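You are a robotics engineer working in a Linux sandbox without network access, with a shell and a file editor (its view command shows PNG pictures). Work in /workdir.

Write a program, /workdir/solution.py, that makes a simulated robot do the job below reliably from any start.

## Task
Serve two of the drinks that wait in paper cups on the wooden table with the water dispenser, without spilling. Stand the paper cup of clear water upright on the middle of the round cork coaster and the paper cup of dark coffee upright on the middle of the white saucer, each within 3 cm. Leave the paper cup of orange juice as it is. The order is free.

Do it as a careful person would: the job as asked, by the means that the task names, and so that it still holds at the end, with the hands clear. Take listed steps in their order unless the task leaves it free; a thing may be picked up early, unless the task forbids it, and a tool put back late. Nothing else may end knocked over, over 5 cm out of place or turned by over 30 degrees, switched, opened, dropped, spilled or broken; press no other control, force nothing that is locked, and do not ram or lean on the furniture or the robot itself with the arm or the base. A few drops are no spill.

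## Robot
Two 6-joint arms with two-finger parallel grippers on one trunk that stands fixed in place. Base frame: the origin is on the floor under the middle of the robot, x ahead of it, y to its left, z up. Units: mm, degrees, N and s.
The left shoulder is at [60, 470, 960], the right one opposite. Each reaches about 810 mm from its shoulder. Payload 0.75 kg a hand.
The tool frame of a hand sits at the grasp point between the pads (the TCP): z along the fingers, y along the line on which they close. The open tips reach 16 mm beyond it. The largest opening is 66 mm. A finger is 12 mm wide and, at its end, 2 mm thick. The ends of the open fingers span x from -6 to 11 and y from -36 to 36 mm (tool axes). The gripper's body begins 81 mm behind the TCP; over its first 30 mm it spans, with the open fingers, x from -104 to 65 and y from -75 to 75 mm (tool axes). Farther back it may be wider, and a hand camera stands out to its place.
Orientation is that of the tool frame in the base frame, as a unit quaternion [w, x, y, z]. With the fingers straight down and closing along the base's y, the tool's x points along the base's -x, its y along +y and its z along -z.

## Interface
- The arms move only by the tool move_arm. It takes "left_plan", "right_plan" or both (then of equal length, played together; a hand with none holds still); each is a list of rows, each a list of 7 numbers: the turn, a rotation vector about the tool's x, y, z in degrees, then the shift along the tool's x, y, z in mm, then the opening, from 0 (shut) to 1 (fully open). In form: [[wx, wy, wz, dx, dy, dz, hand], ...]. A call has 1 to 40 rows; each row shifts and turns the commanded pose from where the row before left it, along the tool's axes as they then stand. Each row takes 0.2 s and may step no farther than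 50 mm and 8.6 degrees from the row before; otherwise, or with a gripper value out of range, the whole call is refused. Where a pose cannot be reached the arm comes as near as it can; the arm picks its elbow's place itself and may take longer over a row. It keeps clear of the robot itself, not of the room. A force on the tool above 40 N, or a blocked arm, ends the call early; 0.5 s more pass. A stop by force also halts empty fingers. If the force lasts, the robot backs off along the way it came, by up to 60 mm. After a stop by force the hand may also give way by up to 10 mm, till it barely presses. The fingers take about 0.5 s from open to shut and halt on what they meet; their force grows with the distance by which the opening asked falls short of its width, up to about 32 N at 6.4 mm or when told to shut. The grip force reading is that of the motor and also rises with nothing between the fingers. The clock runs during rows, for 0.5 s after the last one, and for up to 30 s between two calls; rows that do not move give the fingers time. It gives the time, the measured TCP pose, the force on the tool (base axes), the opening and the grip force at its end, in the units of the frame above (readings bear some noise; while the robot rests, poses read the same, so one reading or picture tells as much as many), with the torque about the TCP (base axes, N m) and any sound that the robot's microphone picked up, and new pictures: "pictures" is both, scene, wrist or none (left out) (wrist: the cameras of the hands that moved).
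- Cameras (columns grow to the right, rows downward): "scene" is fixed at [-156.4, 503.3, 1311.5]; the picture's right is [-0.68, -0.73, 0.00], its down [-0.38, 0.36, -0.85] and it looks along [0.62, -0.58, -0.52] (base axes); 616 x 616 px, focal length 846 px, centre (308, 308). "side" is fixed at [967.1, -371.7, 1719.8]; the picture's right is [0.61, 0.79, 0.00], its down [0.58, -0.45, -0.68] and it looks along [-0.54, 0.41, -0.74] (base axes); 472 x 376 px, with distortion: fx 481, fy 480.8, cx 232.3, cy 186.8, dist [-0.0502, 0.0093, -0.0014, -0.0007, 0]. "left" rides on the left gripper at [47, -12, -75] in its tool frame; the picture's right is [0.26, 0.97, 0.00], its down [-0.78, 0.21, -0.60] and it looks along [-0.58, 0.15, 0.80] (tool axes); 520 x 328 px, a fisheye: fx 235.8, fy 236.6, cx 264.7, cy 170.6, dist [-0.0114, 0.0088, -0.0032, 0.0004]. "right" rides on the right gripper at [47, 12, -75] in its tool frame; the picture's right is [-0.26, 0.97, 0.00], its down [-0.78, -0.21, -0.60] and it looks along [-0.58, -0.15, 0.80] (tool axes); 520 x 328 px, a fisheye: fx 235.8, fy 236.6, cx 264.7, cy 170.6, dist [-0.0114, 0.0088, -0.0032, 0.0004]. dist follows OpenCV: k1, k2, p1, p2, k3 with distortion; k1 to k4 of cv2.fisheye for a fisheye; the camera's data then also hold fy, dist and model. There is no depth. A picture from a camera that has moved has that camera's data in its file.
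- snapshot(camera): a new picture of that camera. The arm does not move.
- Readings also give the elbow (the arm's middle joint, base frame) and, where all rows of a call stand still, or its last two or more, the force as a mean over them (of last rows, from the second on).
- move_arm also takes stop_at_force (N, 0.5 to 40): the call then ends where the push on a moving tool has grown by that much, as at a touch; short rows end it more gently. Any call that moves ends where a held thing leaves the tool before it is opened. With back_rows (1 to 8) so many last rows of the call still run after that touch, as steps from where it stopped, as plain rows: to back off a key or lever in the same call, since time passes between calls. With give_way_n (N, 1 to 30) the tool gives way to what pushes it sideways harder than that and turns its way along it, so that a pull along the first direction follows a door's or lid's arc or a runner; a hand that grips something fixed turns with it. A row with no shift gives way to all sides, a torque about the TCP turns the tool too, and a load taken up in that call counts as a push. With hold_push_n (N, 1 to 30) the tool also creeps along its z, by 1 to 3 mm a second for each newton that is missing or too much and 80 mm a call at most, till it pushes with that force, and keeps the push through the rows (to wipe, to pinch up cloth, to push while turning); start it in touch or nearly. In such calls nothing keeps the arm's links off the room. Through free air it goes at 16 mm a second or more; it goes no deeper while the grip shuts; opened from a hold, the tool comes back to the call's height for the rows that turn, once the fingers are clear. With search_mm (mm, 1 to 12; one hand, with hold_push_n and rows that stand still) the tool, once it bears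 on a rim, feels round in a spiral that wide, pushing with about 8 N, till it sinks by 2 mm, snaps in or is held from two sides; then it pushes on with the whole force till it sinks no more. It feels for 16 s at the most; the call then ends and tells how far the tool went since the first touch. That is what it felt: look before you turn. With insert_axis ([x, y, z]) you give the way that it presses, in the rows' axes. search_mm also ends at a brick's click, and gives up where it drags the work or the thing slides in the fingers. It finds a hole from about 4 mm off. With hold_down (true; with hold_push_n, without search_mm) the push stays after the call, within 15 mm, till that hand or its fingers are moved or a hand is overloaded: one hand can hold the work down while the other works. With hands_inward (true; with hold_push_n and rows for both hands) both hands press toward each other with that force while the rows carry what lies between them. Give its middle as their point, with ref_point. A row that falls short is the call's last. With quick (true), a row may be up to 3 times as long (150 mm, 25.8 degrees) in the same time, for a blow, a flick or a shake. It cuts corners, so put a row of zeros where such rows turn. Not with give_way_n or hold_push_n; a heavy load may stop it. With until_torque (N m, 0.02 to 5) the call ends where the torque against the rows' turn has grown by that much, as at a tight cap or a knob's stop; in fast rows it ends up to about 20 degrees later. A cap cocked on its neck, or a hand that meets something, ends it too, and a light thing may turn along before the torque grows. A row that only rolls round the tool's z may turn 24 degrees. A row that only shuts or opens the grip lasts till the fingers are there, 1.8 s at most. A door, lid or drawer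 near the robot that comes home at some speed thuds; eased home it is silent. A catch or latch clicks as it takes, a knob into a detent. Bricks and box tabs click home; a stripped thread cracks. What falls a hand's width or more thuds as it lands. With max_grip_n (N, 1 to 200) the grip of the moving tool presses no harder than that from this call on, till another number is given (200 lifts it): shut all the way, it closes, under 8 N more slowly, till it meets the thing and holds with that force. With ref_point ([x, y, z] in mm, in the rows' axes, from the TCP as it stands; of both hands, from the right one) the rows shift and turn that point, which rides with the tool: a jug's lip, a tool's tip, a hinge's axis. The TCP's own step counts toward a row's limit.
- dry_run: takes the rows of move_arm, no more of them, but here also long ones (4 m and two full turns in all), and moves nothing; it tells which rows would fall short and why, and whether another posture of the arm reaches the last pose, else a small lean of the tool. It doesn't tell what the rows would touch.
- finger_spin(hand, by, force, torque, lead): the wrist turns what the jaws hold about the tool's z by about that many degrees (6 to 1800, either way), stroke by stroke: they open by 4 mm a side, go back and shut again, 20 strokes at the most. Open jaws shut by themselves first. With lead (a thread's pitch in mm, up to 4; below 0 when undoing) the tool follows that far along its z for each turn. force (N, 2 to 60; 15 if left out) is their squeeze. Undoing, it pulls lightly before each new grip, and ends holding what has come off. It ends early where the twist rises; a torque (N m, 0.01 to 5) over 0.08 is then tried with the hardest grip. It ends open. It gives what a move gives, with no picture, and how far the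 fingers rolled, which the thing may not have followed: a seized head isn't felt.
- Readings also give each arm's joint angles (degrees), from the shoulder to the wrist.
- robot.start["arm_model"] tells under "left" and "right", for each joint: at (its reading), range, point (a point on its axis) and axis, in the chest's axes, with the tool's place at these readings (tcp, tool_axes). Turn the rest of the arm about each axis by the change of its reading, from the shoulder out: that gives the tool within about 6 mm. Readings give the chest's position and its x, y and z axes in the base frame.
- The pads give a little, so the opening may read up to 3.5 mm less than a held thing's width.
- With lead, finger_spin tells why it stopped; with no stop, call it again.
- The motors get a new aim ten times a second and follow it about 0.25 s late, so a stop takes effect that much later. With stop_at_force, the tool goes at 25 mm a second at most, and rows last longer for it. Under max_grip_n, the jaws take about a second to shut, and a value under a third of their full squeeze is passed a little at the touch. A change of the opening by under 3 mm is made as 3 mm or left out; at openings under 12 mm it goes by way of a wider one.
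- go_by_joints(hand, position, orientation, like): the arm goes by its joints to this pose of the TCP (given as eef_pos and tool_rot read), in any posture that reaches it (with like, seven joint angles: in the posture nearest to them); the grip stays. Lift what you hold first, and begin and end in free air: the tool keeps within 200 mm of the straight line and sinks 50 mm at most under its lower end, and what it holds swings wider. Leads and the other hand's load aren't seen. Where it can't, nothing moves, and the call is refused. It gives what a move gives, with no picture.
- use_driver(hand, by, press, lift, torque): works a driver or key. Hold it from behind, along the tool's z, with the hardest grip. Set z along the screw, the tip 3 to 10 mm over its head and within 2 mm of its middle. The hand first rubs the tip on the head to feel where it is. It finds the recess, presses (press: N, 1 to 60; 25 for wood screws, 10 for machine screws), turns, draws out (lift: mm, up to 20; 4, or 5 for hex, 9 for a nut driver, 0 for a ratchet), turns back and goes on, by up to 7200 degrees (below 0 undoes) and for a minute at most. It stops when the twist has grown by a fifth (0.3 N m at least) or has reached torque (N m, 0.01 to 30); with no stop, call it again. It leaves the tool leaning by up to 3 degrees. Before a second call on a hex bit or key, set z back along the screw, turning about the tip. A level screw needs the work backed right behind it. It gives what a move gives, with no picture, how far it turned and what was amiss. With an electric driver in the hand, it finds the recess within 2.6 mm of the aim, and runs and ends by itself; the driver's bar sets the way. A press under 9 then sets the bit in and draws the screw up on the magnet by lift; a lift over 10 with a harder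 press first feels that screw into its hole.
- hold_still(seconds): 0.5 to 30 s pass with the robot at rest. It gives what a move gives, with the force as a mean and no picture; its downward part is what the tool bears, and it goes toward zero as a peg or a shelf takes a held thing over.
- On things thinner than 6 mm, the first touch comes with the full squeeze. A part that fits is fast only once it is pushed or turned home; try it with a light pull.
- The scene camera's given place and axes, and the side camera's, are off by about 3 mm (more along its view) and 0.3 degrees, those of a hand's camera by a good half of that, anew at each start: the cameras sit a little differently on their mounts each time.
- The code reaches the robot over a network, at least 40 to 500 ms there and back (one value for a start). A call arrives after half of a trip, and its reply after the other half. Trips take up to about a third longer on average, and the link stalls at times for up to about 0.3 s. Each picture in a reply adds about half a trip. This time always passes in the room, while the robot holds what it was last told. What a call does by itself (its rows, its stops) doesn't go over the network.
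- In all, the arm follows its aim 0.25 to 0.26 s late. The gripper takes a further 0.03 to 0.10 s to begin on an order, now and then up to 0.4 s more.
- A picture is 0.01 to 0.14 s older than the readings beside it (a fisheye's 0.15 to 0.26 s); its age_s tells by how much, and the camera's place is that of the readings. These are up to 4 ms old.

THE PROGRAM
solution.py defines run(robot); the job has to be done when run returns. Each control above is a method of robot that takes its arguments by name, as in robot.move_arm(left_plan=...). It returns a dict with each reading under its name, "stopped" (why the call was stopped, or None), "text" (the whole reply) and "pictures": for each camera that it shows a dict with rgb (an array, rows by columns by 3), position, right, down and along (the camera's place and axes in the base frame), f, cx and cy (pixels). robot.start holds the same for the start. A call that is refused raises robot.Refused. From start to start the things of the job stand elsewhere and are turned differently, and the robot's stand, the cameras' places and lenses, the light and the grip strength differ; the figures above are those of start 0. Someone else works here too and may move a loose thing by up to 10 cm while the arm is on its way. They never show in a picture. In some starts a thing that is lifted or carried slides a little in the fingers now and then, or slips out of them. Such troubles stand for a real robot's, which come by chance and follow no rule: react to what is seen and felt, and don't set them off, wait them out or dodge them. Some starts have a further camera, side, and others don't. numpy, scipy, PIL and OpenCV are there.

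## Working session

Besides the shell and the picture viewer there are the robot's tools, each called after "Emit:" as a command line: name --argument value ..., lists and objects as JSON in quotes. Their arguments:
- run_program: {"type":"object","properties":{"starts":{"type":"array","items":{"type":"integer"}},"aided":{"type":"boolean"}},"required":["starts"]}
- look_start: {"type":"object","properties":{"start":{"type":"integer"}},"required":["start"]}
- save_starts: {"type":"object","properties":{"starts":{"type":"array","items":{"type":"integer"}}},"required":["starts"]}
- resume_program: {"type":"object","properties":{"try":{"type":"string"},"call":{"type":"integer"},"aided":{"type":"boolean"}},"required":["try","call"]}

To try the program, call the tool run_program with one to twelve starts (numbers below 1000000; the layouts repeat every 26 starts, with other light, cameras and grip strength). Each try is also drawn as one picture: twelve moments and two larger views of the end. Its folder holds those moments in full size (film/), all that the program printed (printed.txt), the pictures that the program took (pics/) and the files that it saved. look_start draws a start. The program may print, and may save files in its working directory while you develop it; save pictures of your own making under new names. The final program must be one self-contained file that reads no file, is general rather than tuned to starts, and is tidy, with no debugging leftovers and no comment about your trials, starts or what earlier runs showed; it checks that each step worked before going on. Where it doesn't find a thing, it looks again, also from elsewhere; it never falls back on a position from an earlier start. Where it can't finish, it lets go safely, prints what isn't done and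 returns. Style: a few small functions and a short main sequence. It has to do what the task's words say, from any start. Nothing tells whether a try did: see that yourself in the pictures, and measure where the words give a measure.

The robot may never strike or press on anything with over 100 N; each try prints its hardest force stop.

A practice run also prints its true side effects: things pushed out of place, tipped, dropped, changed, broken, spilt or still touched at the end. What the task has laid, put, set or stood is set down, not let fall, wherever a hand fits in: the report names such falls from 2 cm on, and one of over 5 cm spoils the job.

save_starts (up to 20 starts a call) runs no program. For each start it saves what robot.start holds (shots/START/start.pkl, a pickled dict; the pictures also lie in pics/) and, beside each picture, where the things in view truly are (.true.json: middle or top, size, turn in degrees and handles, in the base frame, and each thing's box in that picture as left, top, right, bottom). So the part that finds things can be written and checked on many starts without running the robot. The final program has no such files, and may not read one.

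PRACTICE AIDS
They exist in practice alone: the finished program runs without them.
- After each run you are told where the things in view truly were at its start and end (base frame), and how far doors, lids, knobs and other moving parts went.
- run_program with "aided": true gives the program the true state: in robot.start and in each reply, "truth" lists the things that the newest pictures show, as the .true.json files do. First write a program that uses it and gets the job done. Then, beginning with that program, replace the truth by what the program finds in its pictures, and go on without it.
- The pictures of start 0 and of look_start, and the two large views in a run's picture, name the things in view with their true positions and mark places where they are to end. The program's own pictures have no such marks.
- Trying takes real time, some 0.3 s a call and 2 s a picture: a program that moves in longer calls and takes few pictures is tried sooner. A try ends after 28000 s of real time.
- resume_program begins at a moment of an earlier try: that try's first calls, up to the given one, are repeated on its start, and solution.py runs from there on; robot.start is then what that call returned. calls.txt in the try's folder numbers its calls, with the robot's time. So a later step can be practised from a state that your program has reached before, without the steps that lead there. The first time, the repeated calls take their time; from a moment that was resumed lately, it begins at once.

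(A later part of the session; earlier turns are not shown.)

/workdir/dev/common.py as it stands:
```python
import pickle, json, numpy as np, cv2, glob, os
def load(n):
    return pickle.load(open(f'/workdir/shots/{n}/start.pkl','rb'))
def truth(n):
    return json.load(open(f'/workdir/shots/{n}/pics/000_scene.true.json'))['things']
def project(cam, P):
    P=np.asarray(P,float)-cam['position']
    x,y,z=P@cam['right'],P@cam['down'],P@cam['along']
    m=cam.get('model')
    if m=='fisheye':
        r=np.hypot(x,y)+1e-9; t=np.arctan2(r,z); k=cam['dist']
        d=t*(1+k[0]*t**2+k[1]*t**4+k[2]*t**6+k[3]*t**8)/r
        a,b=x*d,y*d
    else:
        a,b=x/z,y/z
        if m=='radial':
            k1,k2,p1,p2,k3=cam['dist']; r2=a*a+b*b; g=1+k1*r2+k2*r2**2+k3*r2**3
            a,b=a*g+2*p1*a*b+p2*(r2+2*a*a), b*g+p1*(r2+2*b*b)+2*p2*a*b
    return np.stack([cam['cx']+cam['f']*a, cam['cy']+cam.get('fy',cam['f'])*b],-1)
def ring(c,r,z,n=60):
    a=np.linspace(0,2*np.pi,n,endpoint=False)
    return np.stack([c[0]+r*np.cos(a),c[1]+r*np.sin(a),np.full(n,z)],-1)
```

Emit:
run_program --starts '[0]' --aided true

```text
start 0: the program ran to its end; ended at 32 s after 31 calls; force stops 0; side effects: none; picture: runs/003_start0/film.png
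truly, at the start (base frame, mm): paper cup middle [543.0, 78.0, 790.0], turned -113.0 degrees; coaster top [471.0, -14.0, 756.0], turned 127.0 degrees; paper cup middle [441.0, 211.0, 790.0], turned 52.0 degrees; saucer top [302.0, 151.0, 756.0], turned -45.0 degrees; paper cup middle [556.0, 448.0, 790.0], turned -45.0 degrees; coaster middle [471.0, -14.0, 753.0], turned 127.0 degrees; saucer middle [302.0, 151.0, 760.0], turned -45.0 degrees
truly, at the end (base frame, mm): paper cup middle [543.0, 78.0, 790.0], turned -113.0 degrees; coaster top [471.0, -14.0, 756.0], turned 127.0 degrees; paper cup middle [441.0, 211.0, 790.0], turned 52.0 degrees; saucer top [302.0, 151.0, 756.0], turned -45.0 degrees; saucer middle [302.0, 151.0, 760.0], turned -45.0 degrees; paper cup middle [556.0, 448.0, 790.0], turned -45.0 degrees; coaster middle [471.0, -14.0, 753.0], turned 127.0 degrees
4 -0.3] F [-0.2, -0.9, -1.3] open 65.9 0.0 None [34.0, 19.4, 0.0, 142.2, -0.5, -26.9, 0.0] 25.9
cmd [383.1 250.4 799. ] err [ 1.5 -0.6 -1.2] rot [-0.  -0.2 -0.3] F [2.6, -2.8, -5.8] open 65.9 0.1 None [34.0, 19.4, 0.0, 142.2, -0.5, -26.6, 0.0] 26.7
cmd [383.1 250.4 801. ] err [ 0.6  0.1 -4.3] rot [ 0.2  0.1 -0.2] F [4.6, -2.6, -12.0] open 65.9 0.1 None [34.0, 19.4, 0.0, 142.2, -0.6, -26.2, 0.0] 27.5
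cmd [383.1 250.4 803. ] err [ 0.5  0.2 -5.2] rot [ 0.4  0.2 -0.2] F [2.9, -4.8, -12.7] open 65.9 0.0 None [34.0, 19.1, 0.0, 142.2, -0.6, -25.8, 0.1] 28.4
cmd [383.1 250.4 801. ] err [ 0.5  0.2 -3.1] rot [ 0.4  0.2 -0.2] F [0.8, -3.0, -5.6] open 65.9 0.1 None [34.0, 19.0, 0.0, 142.2, -0.6, -25.8, 0.1] 29.2
cmd [383.1 250.4 799. ] err [ 0.8  0.1 -0.6] rot [ 0.2  0.  -0.2] F [-0.5, -1.8, 1.5] open 65.9 0.0 None [34.0, 19.0, 0.0, 142.2, -0.6, -26.0, 0.1] 30.1
cmd [383.1 250.4 797. ] err [ 1.8 -0.2  2.4] rot [-0.  -0.2 -0.3] F [0.5, -1.9, 2.6] open 65.9 0.0 None [33.9, 19.0, 0.0, 142.2, -0.7, -26.3, 0.1] 31.0
cmd [383.1 250.4 795. ] err [ 2.3 -0.5  3.9] rot [-0.1 -0.5 -0.2] F [-0.8, 0.9, 7.1] open 65.9 0.1 None [33.9, 19.3, 0.0, 142.2, -0.6, -26.9, 0.1] 31.8
{'stopped': None, 'text': 'left hand would fall short: row 1 (row 1: joint 2 at its end (1 is at the shoulder); short by 222.0 mm and 0.0 degrees; no clear posture reaches the last pose from here)', 'left hand would fall short': 'row 1 (row 1: joint 2 at its end (1 is at the shoulder); short by 222.0 mm and 0.0 degrees; no clear posture reaches the last pose from here)', 'truth': [{'name': 'paper cup', 'centre': [543.0, 78.0, 790.0], 'size': [70.0, 70.0, 80.0], 'yaw': -113.0, 'tilt': 0, 'foot_top_z': [750.0, 830.0]}, {'name': 'coaster', 'top': [471.0, -14.0, 756.0], 'size': [80.0, 80.0], 'yaw': 127.0}, {'name': 'paper cup', 'centre': [441.0, 211.0, 790.0], 'size': [70.0, 70.0, 80.0], 'yaw': 52.0, 'tilt': 0, 'foot_top_z': [750.0, 830.0]}, {'name': 'saucer', 'top': [302.0, 151.0, 756.0], 'size': [70.0, 70.0], 'yaw': -45.0}, {'name': 'saucer', 'centre': [302.0, 151.0, 760.0], 'size': [150.0, 148.0, 20.0], 'yaw': -45.0, 'tilt': 0, 'foot_top_z': [750.0, 770.0]}, {'name': 'paper cup', 'centre': [556.0, 448.0, 790.0], 'size': [70.0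, 70.0, 80.0], 'yaw': -45.0, 'tilt': 0, 'foot_top_z': [750.0, 830.0]}, {'name': 'coaster', 'centre': [471.0, -14.0, 753.0], 'size': [100.0, 100.0, 6.0], 'yaw': 127.0, 'tilt': 0, 'foot_top_z': [750.0, 756.0]}], 'pictures': {}}
taken dict_keys(['stopped', 'text', 'taken', 'truth', 'pictures'])
```

```bash
cd /workdir; ls runs/003_start0 runs/003_start0/pics; cut -c1-260 runs/003_start0/printed.txt | head -48; head -5 runs/003_start0/calls.txt; python3 - <<'E'
import cv2,glob,numpy as np
f=sorted(glob.glob('runs/003_start0/pics/*left.png'))
ims=[cv2.imread(x) for x in f]; print(f)
while len(ims)%3: ims.append(ims[0]*0)
cv2.imwrite('view/a.png',np.vstack([np.hstack(ims[i:i+3]) for i in range(0,len(ims),3)]))
E
```

```text
runs/003_start0:
calls.txt
film
film.png
log.pkl
pics
printed.txt
solution.py

runs/003_start0/pics:
000_left.json
000_left.png
000_right.json
000_right.png
000_scene.json
000_scene.png
000_side.json
000_side.png
001_left.json
001_left.png
002_left.json
002_left.png
003_left.json
003_left.png
005_left.json
005_left.png
006_left.json
006_left.png
006_scene.json
006_scene.png
009_left.json
009_left.png
010_left.json
010_left.png
010_scene.json
010_scene.png
035_side.json
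035_side.png
/workdir/runs/003_start0 ['.link', 'solution.py', 'printed.txt', 'pics'] ['Refused', 'start']
cmd [411.6 360.9 938.8] err [0. 0. 0.] rot [0. 0. 0.] F [-0.3, 0.2, 1.1] open 0.0 25.3 None [17.2, 6.4, 0.0, 105.7, 0.0, 68.6, 17.2] 1.8
time: 1.8
left_eef_pos: [411.6, 360.9, 938.8]
left_tool_rot: [-0.006, 0.0, 1.0, 0.002]
left_contact_force: [-0.3, 0.2, 1.1]
left_mean force: [0.85, -0.23, 0.75]
left_wrist_torque: [0.0, 0.16, -0.02]
left_opening: 0.0
left_finger_force: 25.3
left_joint angles: [17.2, 6.4, 0.0, 105.7, 0.0, 68.6, 17.2]
left_elbow: [148.9, 442.8, 1251.0]
right_eef_pos: [346.2, -71.4, 986.5]
right_tool_rot: [-0.003, -0.001, 1.0, -0.006]
right_contact_force: [2.1, 2.2, 1.3]
right_mean force: [2.16, 2.28, 1.41]
right_wrist_torque: [-0.08, 0.14, 0.0]
right_opening: 65.9
right_finger_force: 0.2
right_joint angles: [54.3, 28.1, 0.0, 63.8, 0.0, 88.9, 54.1]
right_elbow: [173.0, -311.9, 1195.9]
left joints allow a turn about the tool's z of: [190.0, -150.0]
chest position: [-0.1, 0.2, 959.8]
chest axes: [[1.0, 0.0, 0.0], [0.0, 1.0, 0.0], [0.0, 0.0, 1.0]]
cmd [411.6 360.9 938.8] err [ 0.   0.1 -0.1] rot [0. 0. 0.] F [0.5, -0.3, 0.9] open 33.1 0.1 None [17.2, 6.4, 0.0, 105.7, 0.0, 68.6, 17.2] 3.5
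cmd [411.6 360.9 938.8] err [ 0.   0.1 -0.1] rot [0. 0. 0.] F [0.0, -0.8, 1.8] open 65.9 0.1 None [17.2, 6.4, 0.0, 105.7, 0.0, 68.6, 17.2] 5.2
cmd [383.1 250.4 920. ] err [1.6 0.1 0.5] rot [ 0.1 -0.1  0.1] F [7.4, -4.9, 0.9] open 65.9 0.0 None [34.1, -5.7, 0.0, 138.1, -2.4, 2.6, 2.4] 8.2
cmd [383.1 250.4 860. ] err [2.3 0.1 5.4] rot [-0.4 -0.8  0. ] F [3.8, -0.1, 7.7] open 65.9 0.0 None [33.9, 4.6, 0.0, 141.8, -1.1, -12.2, 0.7] 9.7
cmd [383.1 250.4 860. ] err [2.1 0.5 5. ] rot [-0.4 -0.6  0.1] F [3.9, 0.5, 7.6] open 65.9 0.1 None [33.9, 4.6, 0.0, 141.9, -0.6, -12.3, 0.4] 11.1
cmd [383.1 250.4 860. ] err [1.7 0.2 4.5] rot [-0.5 -0.7 -0. ] F [3.1, -0.3, 6.6] open 65.9 0.0 None [33.9, 4.6, 0.0, 141.9, -0.6, -12.3, 0.4] 12.3
cmd [383.1 250.4 825. ] err [ 4.2 -2.   5.2] rot [-0.3 -0.7 -0.2] F [1.6, -3.0, 6.7] open 65.9 0.0 None [33.9, 12.4, 0.0, 142.1, -0.9, -20.3, 0.3] 13.5
cmd [383.1 250.4 795. ] err [ 3.2 -0.8  4.8] rot [-0.2 -0.6 -0.1] F [-0.6, 0.1, 7.6] open 65.9 0.1 None [33.9, 19.2, 0.0, 142.1, -0.5, -26.8, 0.0] 14.8
cmd [384.2 252.  795. ] err [ 2.2 -1.9  4.3] rot [-0.2 -0.5 -0.3] F [-2.8, -0.3, 6.7] open 65.9 0.1 None [33.8, 19.3, 0.0, 142.1, -0.9, -26.9, 0.2] 15.8
cmd [385.4 253.7 795. ] err [ 2.1 -1.6  4.2] rot [-0.2 -0.5 -0.3] F [1.0, -2.0, 4.4] open 65.9 0.0 None [33.2, 19.3, 0.0, 142.1, -1.8, -26.9, 0.5] 16.7
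cmd [386.5 255.3 795. ] err [ 2.3 -1.4  3.9] rot [-0.2 -0.5 -0.3] F [-2.9, -0.7, 5.6] open 65.9 0.1 None [32.8, 19.3, 0.0, 142.1, -2.5, -26.9, 0.9] 17.5
cmd [387.6 257.  795. ] err [ 1.8 -2.   4. ] rot [-0.1 -0.5 -0.3] F [-2.4, -1.5, 5.2] open 65.9 0.1 None [32.4, 19.3, 0.0, 142.1, -3.0, -26.9, 1.1] 18.3
cmd [386.5 255.3 795. ] err [3.4 0.2 4.1] rot [-0.2 -0.5 -0.1] F [1.8, 1.5, 5.7] open 65.9 0.0 None [32.4, 19.3, 0.0, 142.1, -2.9, -26.9, 1.2] 19.2
cmd [385.4 253.7 795. ] err [ 2.9 -0.2  3.8] rot [-0.3 -0.5  0. ] F [1.8, 1.4, 5.5] open 65.9 0.0 None [33.0, 19.3, 0.0, 142.1, -1.8, -26.9, 0.7] 20.0
cmd [384.2 252.  795. ] err [3.7 0.5 4. ] rot [-0.3 -0.4  0.2] F [-0.4, 1.9, 6.2] open 65.9 0.0 None [33.3, 19.3, 0.0, 142.1, -1.3, -26.9, 0.5] 20.9
cmd [383.1 250.4 795. ] err [3.3 0.  3.9] rot [-0.3 -0.5  0. ] F [0.7, 2.1, 5.0] open 65.9 0.1 None [33.8, 19.3, 0.0, 142.1, -0.5, -26.9, 0.2] 21.7
cmd [382.  248.7 795. ] err [3.4 0.6 3.9] rot [-0.3 -0.4  0.2] F [0.0, 2.6, 5.6] open 65.9 0.1 None [34.2, 19.3, 0.0, 142.1, 0.1, -26.9, 0.0] 22.5
cmd [380.9 247.  795. ] err [3.1 0.1 3.5] rot [-0.3 -0.4  0.2] F [-1.3, 2.7, 5.3] open 65.9 0.0 None [34.7, 19.3, 0.0, 142.1, 0.9, -26.9, -0.4] 23.4
cmd [382.  248.7 795. ] err [ 2.1 -1.4  3.5] rot [-0.1 -0.5 -0.3] F [-1.1, -1.9, 5.1] open 65.9 0.1 None [34.6, 19.4, 0.0, 142.1, 0.4, -27.0, -0.4] 24.2
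cmd [383.1 250.4 795. ] err [ 2.2 -1.8  3.7] rot [-0.3 -0.5 -0.2] F [1.8, -2.7, 4.5] open 65.9 0.1 None [34.1, 19.4, 0.0, 142.1, -0.3, -27.0, -0.1] 25.0
cmd [383.1 250.4 797. ] err [ 2.1 -1.3  1.4] rot [-0.1 -0.4 -0.3] F [-0.2, -0.9, -1.3] open 65.9 0.0 None [34.0, 19.4, 0.0, 142.2, -0.5, -26.9, 0.0] 25.9
cmd [383.1 250.4 799. ] err [ 1.5 -0.6 -1.2] rot [-0.  -0.2 -0.3] F [2.6, -2.8, -5.8] open 65.9 0.1 None [34.0, 19.4, 0.0, 142.2, -0.5, -26.6, 0.0] 26.7
cmd [383.1 250.4 801. ] err [ 0.6  0.1 -4.3] rot [ 0.2  0.1 -0.2] F [4.6, -2.6, -12.0] open 65.9 0.1 None [34.0, 19.4, 0.0, 142.2, -0.6, -26.2, 0.0] 27.5
cmd [383.1 250.4 803. ] err [ 0.5  0.2 -5.2] rot [ 0.4  0.2 -0.2] F [2.9, -4.8, -12.7] open 65.9 0.0 None [34.0, 19.1, 0.0, 142.2, -0.6, -25.8, 0.1] 28.4
1 1.8 s move_arm
2 3.5 s move_arm
3 5.2 s move_arm
4 8.2 s move_arm
5 9.7 s move_arm
['runs/003_start0/pics/000_left.png', 'runs/003_start0/pics/001_left.png', 'runs/003_start0/pics/002_left.png', 'runs/003_start0/pics/003_left.png', 'runs/003_start0/pics/005_left.png', 'runs/003_start0/pics/006_left.png', 'runs/003_start0/pics/009_left.png', 'runs/003_start0/pics/010_left.png']
```

View /workdir/view/a.png

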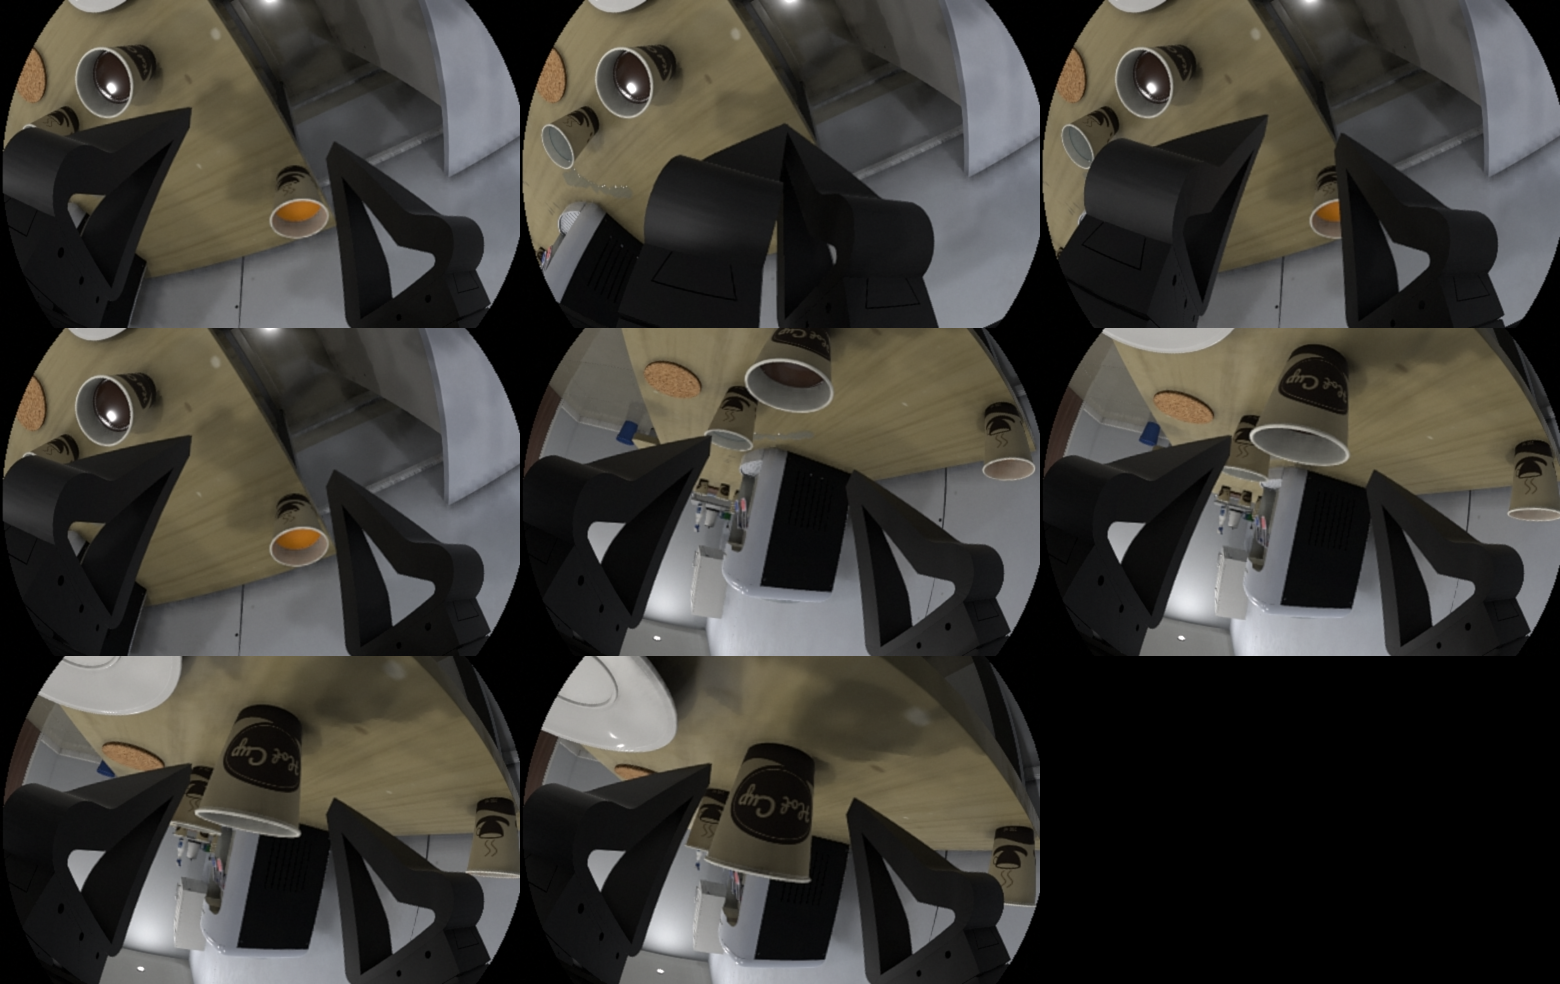

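```bash
cd /workdir/dev; cat >> common.py <<'E'
from scipy.spatial.transform import Rotation as Rot
def pose(r,h):
    w,x,y,z=r[h+'_tool_rot']
    return np.array(r[h+'_eef_pos'],float), Rot.from_quat([x,y,z,w])
def unproject(cam,uv):
    uv=np.atleast_2d(np.asarray(uv,float))
    a=(uv[:,0]-cam['cx'])/cam['f']; b=(uv[:,1]-cam['cy'])/cam.get('fy',cam['f'])
    d=np.hypot(a,b); t=d.copy(); k=cam['dist']
    for _ in range(8): t=d/(1+k[0]*t**2+k[1]*t**4+k[2]*t**6+k[3]*t**8)
    return (np.sin(t)*a/d)[:,None]*cam['right']+(np.sin(t)*b/d)[:,None]*cam['down']+np.cos(t)[:,None]*cam['along']
def bright(rgb,g=0.55):
    return (255*(rgb[:,:,::-1]/255.)**g).astype(np.uint8)
E
python3 - <<'E'
from common import *
L=pickle.load(open('../runs/003_start0/log.pkl','rb'))
ims=[]
for i in (2,1):
    r=L[i]; cam=r['pictures']['left']; p,R=pose(r,'left')
    print(R.inv().apply(cam['position']-p),[R.inv().apply(cam[k]).round(4) for k in ('right','down','along')])
    im=cv2.resize(bright(cam['rgb'],0.45)[80:,40:460],None,fx=4,fy=4,interpolation=cv2.INTER_CUBIC)
    w=r['left_opening']/2
    for s in(-1,1):
        for z in range(16,-70,-10):
            for x in (-20,-10,0,10,20):
                u=project(cam,p+R.apply([x,s*w,z]))
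                cv2.circle(im,tuple(((u+0.5-[40,80])*4).astype(int).tolist()),3,(0,0,255) if x else (0,255,0),-1)
    ims.append(im)
cv2.imwrite('../view/a.png',np.vstack(ims))
E
```

```text
[ 46.90058078 -13.39980641 -74.79679613] [array([2.560e-01, 9.666e-01, 2.000e-04]), array([-0.7765,  0.2059, -0.5955]), array([-0.5757,  0.1523,  0.8033])]
[ 46.90178073 -13.39940642 -74.89678813] [array([2.560e-01, 9.666e-01, 2.000e-04]), array([-0.7765,  0.2059, -0.5955]), array([-0.5757,  0.1523,  0.8033])]
```

View /workdir/view/a.png

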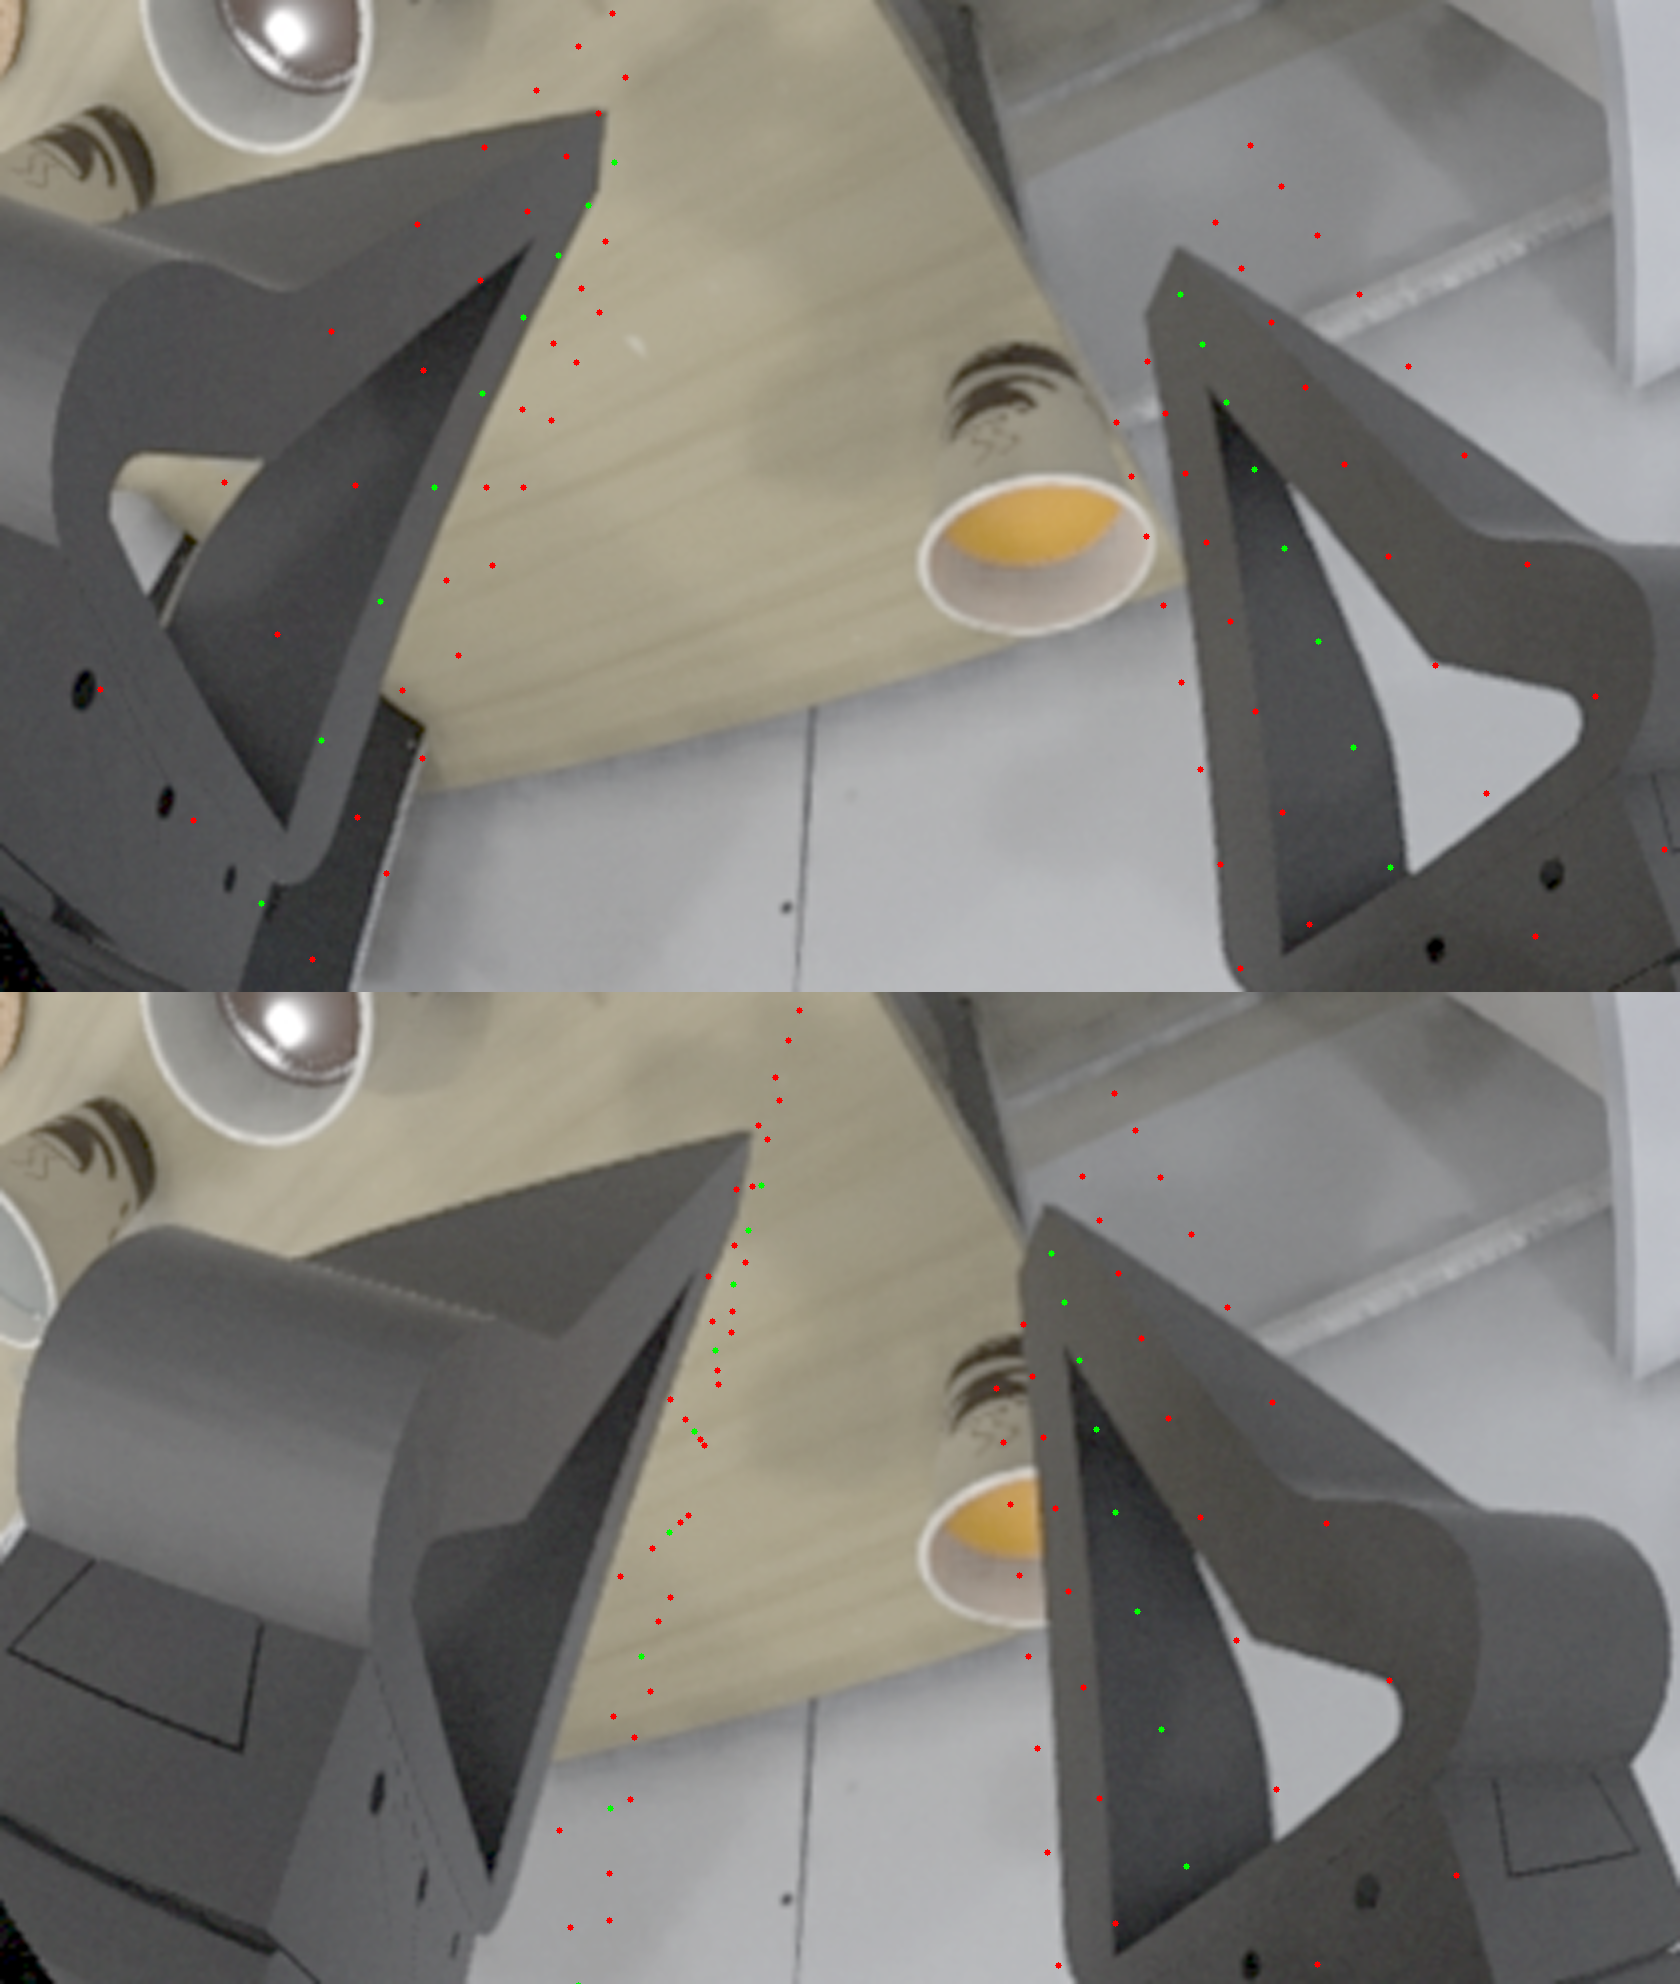

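```bash
cd /workdir/dev; python3 - <<'E'
from common import *
np.set_printoptions(suppress=True,precision=2,linewidth=150)
rows=[]
for h in ('left','right'):
  ims=[]
  for n in range(8):
    r=load(n); cam=r['pictures'][h]; p,R=pose(r,h)
    M=np.stack([R.inv().apply(cam[k]) for k in ('right','down','along')],1)
    if n==0: M0=M
    print(h,n,R.inv().apply(cam['position']-p),Rot.from_matrix(M@M0.T).as_rotvec(degrees=True),cam['f'],cam['cx'],cam['cy'],cam['dist'], r[h+'_opening'])
    cs=[(188,115),(335,150)] if h=='left' else [(190,148),(342,112)]
    col=[]
    for (x,y) in cs:
        im=cv2.resize(bright(cam['rgb'],0.5)[y-20:y+20,x-20:x+20],None,fx=5,fy=5,interpolation=cv2.INTER_CUBIC)
        for s in (-1,1):
            for xx in (-5,9):
                u=project(cam,p+R.apply([xx,s*33,16]))
                cv2.circle(im,tuple(((u+0.5-[x-20,y-20])*5).astype(int).tolist()),2,(0,0,255),-1)
        col.append(im)
    ims.append(np.vstack(col))
  rows.append(np.hstack(ims))
cv2.imwrite('../view/a.png',np.vstack(rows))
E
```

```text
left 0 [ 46.9 -13.3 -74.9] [-0. -0.  0.] 235.8 264.7 170.6 [-0.01  0.01 -0.    0.  ] 65.9
left 1 [ 47.88 -12.29 -74.92] [-0.16 -0.01 -0.05] 235.8 264.7 170.6 [-0.01  0.01 -0.    0.  ] 66.0
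left 2 [ 47.15 -13.25 -74.7 ] [ 0.09 -0.04  0.04] 235.8 264.7 170.6 [-0.01  0.01 -0.    0.  ] 66.0
left 3 [ 46.87 -11.1  -74.52] [ 0.    0.03 -0.03] 235.8 264.7 170.6 [-0.01  0.01 -0.    0.  ] 65.9
left 4 [ 46.5  -12.38 -75.14] [-0.03 -0.03 -0.  ] 235.8 264.7 170.6 [-0.01  0.01 -0.    0.  ] 65.9
left 5 [ 47.65 -11.9  -74.92] [-0.06 -0.01  0.02] 235.8 264.7 170.6 [-0.01  0.01 -0.    0.  ] 65.9
left 6 [ 46.75 -13.5  -74.65] [ 0.07 -0.15  0.09] 235.8 264.7 170.6 [-0.01  0.01 -0.    0.  ] 66.0
left 7 [ 46.1  -13.1  -74.74] [-0.09 -0.02  0.05] 235.8 264.7 170.6 [-0.01  0.01 -0.    0.  ] 66.0
right 0 [ 47.28  12.09 -75.17] [-0. -0.  0.] 235.8 264.7 170.6 [-0.01  0.01 -0.    0.  ] 65.9
right 1 [ 46.73  12.84 -75.17] [ 0.06 -0.08  0.06] 235.8 264.7 170.6 [-0.01  0.01 -0.    0.  ] 66.0
right 2 [ 47.38  12.74 -75.15] [ 0.05 -0.2   0.  ] 235.8 264.7 170.6 [-0.01  0.01 -0.    0.  ] 66.0
right 3 [ 46.37  12.14 -74.91] [-0.02 -0.05  0.09] 235.8 264.7 170.6 [-0.01  0.01 -0.    0.  ] 65.9
right 4 [ 47.38  11.94 -75.15] [-0.05 -0.05  0.14] 235.8 264.7 170.6 [-0.01  0.01 -0.    0.  ] 65.9
right 5 [ 46.77  12.69 -74.79] [-0.02 -0.11 -0.01] 235.8 264.7 170.6 [-0.01  0.01 -0.    0.  ] 65.9
right 6 [ 47.62  12.6  -74.87] [ 0.03 -0.18  0.09] 235.8 264.7 170.6 [-0.01  0.01 -0.    0.  ] 66.0
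right 7 [ 47.33  11.69 -74.93] [ 0.04 -0.14  0.12] 235.8 264.7 170.6 [-0.01  0.01 -0.    0.  ] 66.0
```

View /workdir/view/a.png

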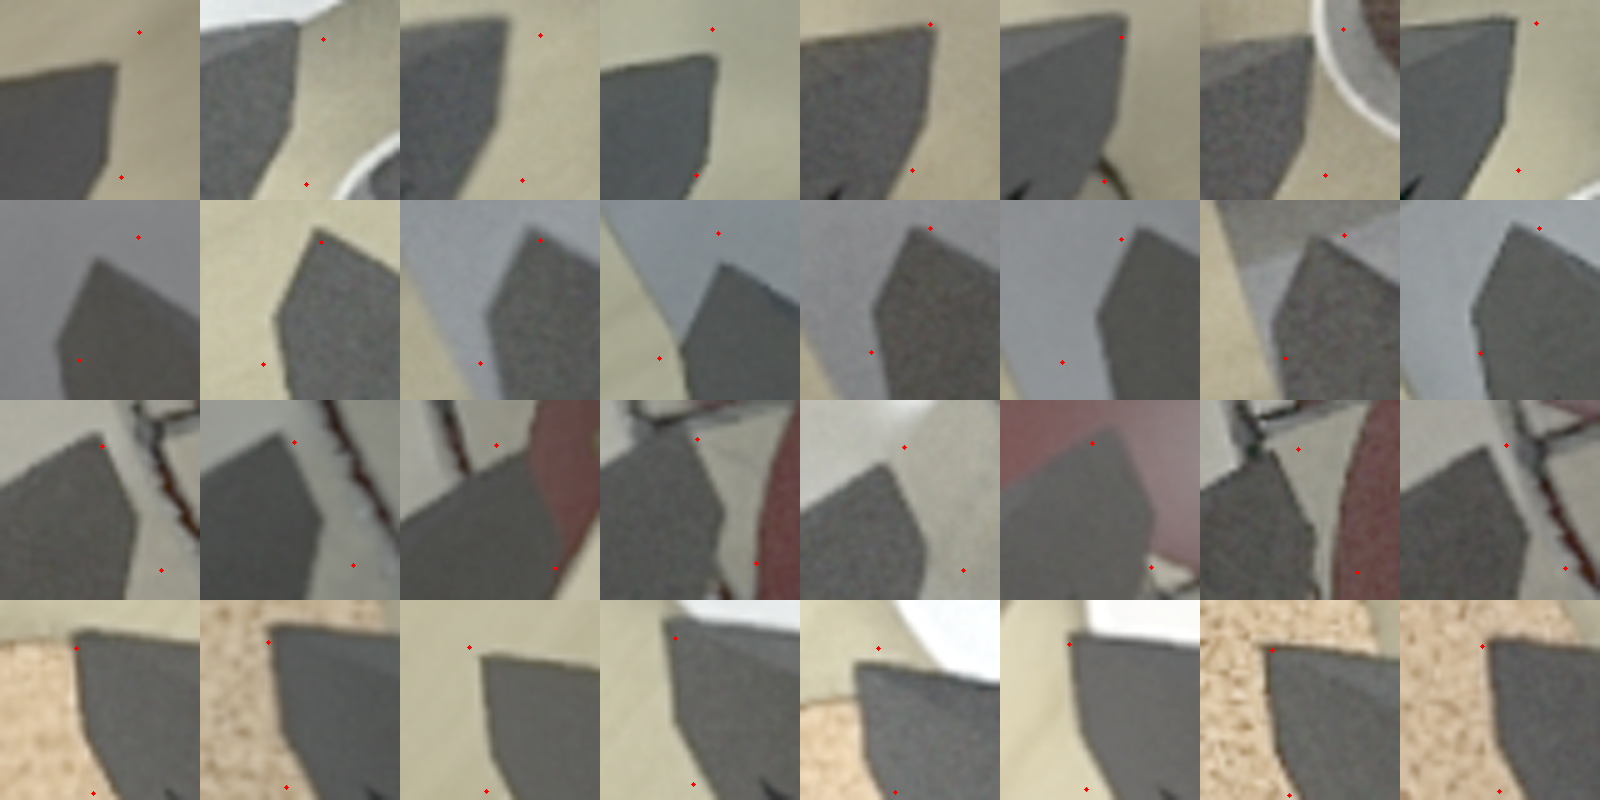

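```bash
cd /workdir/dev; cat > fit0.py <<'E'
from common import *
from scipy.ndimage import map_coordinates
UP=np.array([0,0,1.])
def unit(v): return v/(np.linalg.norm(v,axis=-1,keepdims=True)+1e-9)
def sample(img,uv):
    sh=uv.shape[:-1]; uv=uv.reshape(-1,sh[-1],2).astype(np.float32)
    out=np.concatenate([cv2.remap(img,uv[i:i+30000],None,cv2.INTER_LINEAR,borderMode=cv2.BORDER_REPLICATE) for i in range(0,len(uv),30000)])
    return out.reshape(sh+img.shape[2:])
def prep(cam,s=0.7):
    return np.log(cv2.GaussianBlur(cam['rgb'].astype(np.float32),(0,0),s)+8)
def cup_outline(cam,foot,axis,RR=35.,RH=78.5,R0=25.,R1=34.3):
    """foot (N,3), axis (N,3) -> dict of (points, tangent)"""
    foot,axis=foot[:,None],axis[:,None]
    v=cam['position']-foot; hz=(v*axis).sum(-1,keepdims=True); e1=v-hz*axis; D=np.linalg.norm(e1,axis=-1,keepdims=True); e1=e1/D; e2=np.cross(axis,e1)
    def circ(a,r,h):
        rad=np.cos(a)*e1+np.sin(a)*e2
        return foot+r*rad+h*axis, rad
    k=(R1-R0)/RH
    sil=np.arccos(np.clip((R0+k*hz)/D,-1,1))
    out={}
    a=np.linspace(-np.pi,np.pi,48,endpoint=False)[None,:,None]*np.where(hz>RH+3,1,0.42)
    P,rad=circ(a,RR,RH); out['rim']=P,unit(np.cross(np.cross(axis,rad),P-cam['position']))
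    a=np.linspace(-0.9,0.9,20)[None,:,None]*sil
    P,rad=circ(a,R0,0); n=unit(np.cross(np.cross(axis,rad),P-cam['position'])); n=n*np.sign((n*(P-foot-40*axis)).sum(-1,keepdims=True)); out['foot']=P,n
    h=np.tile(np.linspace(5,70,14),2)[None,:,None]; s=np.repeat([-1,1],14)[None,:,None]
    P,rad=circ(s*sil,R0+k*h,h); out['side']=P,unit(rad-k*axis)
    return out
def cup_score(cam,img,foot,axis,w=1.0,parts=False,**kw):
    o=cup_outline(cam,foot,axis,**kw); px=np.linalg.norm(foot-cam['position'],axis=1)[:,None,None]/cam['f']
    S=lambda P: sample(img,project(cam,P))
    P,n=o['rim']; d=np.maximum(2.3,2*px)*n*w
    m=S(P)[...,2]; rim=np.tanh(np.minimum(m-S(P+d)[...,2],m-S(P-d)[...,2]).clip(-0.05)/0.25).mean(1)
    P,n=o['foot']; d=1.2*px*n*w
    ft=np.tanh((S(P+d)-S(P-d)).mean(-1).clip(-0.1)/0.5).mean(1)
    P,n=o['side']; d=1.2*px*n*w
    sd=np.tanh(np.linalg.norm(S(P+d)-S(P-d),axis=-1)/0.5).mean(1)
    if parts: return rim,ft,sd
    return rim+0.7*ft+0.7*sd
def climb(score,x,spread,rounds=14,n=300,seed=0):
    rng=np.random.default_rng(seed); x=np.array(x,float); C=np.diag(np.square(spread,dtype=float))
    for _ in range(rounds):
        X=rng.multivariate_normal(x,C,n); X[0]=x; s=score(X); top=X[np.argsort(-s)[:n//10]]
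        C=0.3*C+0.7*(top-x).T@(top-x)/len(top); x=top.mean(0)
    return x,score(x[None])[0]
def fit_cup(cam,c,**kw):
    img=prep(cam); mid=np.array([c[0],c[1],790.]); v=mid-cam['position']
    l=unit(v); r=unit(np.cross(l,UP)); u=np.cross(r,l)
    def to(X):
        ax=unit(UP+np.c_[np.radians(X[:,3:5]),np.zeros(len(X))])
        return mid+X[:,:1]*r+X[:,1:2]*u+X[:,2:3]*l-40*ax,ax
    g=np.arange(-24,25,2.); G=np.array([[a,b,d,0,0] for a in g for b in g for d in(-8,0,8)])
    s=cup_score(cam,prep(cam,1.5),*to(G),w=1.5,**kw); x=G[s.argmax()]
    x,s=climb(lambda X:cup_score(cam,prep(cam,1.3),*to(X),w=1.3,**kw),x,[2,2,5,3,3],8)
    x,s=climb(lambda X:cup_score(cam,img,*to(X),**kw),x,[1,1,2,1.5,1.5])
    f,a=to(x[None]); return f[0],a[0],s,np.ravel(cup_score(cam,img,f,a,parts=True,**kw))
def draw(cam,f,a,S=3,H=90):
    u=project(cam,f+40*a).astype(int)
    im=np.pad(bright(cam['rgb'],0.7),((H,H),(H,H),(0,0)))[u[1]:u[1]+2*H,u[0]:u[0]+2*H]
    im=cv2.resize(im,None,fx=S,fy=S,interpolation=cv2.INTER_CUBIC)
    for P,n in cup_outline(cam,f[None],a[None]).values():
        for p in project(cam,P[0]): cv2.circle(im,tuple(((p+0.5-u+H)*S).astype(int).tolist()),1,(0,0,255),-1)
    return im
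if __name__=='__main__':
    import time
    np.set_printoptions(suppress=True,precision=2,linewidth=150)
    L=pickle.load(open('../runs/003_start0/log.pkl','rb')); ims=[]
    for r in L:
        if 'left' in r['pictures'] and r['left_eef_pos'][1]<300:
            cam=r['pictures']['left']; t=time.time()
            f,a,s,p=fit_cup(cam,[441,211]); print(r['left_eef_pos'],f+40*a-[441,211,790],np.degrees(a[:2]),s,p,time.time()-t)
            ims.append(draw(cam,f,a))
    cv2.imwrite('../view/a.png',np.vstack([np.hstack(ims[:2]),np.hstack(ims[2:])]))
E
python3 fit0.py
```

```text
[384.7, 250.5, 920.5] [ 3.79 -1.68 -3.23] [-0.56 -1.56] 1.4747545 [0.92 0.08 0.7 ] 0.40394163131713867
[385.4, 250.5, 865.4] [ 4.51 -0.47 -3.73] [ 0.52 -1.3 ] 2.0085657 [0.87 0.93 0.7 ] 0.3746180534362793
[387.3, 248.4, 830.2] [ 3.88 -2.8  -2.89] [ 0.68 -1.18] 1.8059766 [0.63 0.94 0.75] 0.38319897651672363
[386.3, 249.6, 799.8] [ 3.13 -2.68 -2.67] [ 0.98 -1.42] 2.1090612 [0.82 0.96 0.87] 0.3768165111541748
```

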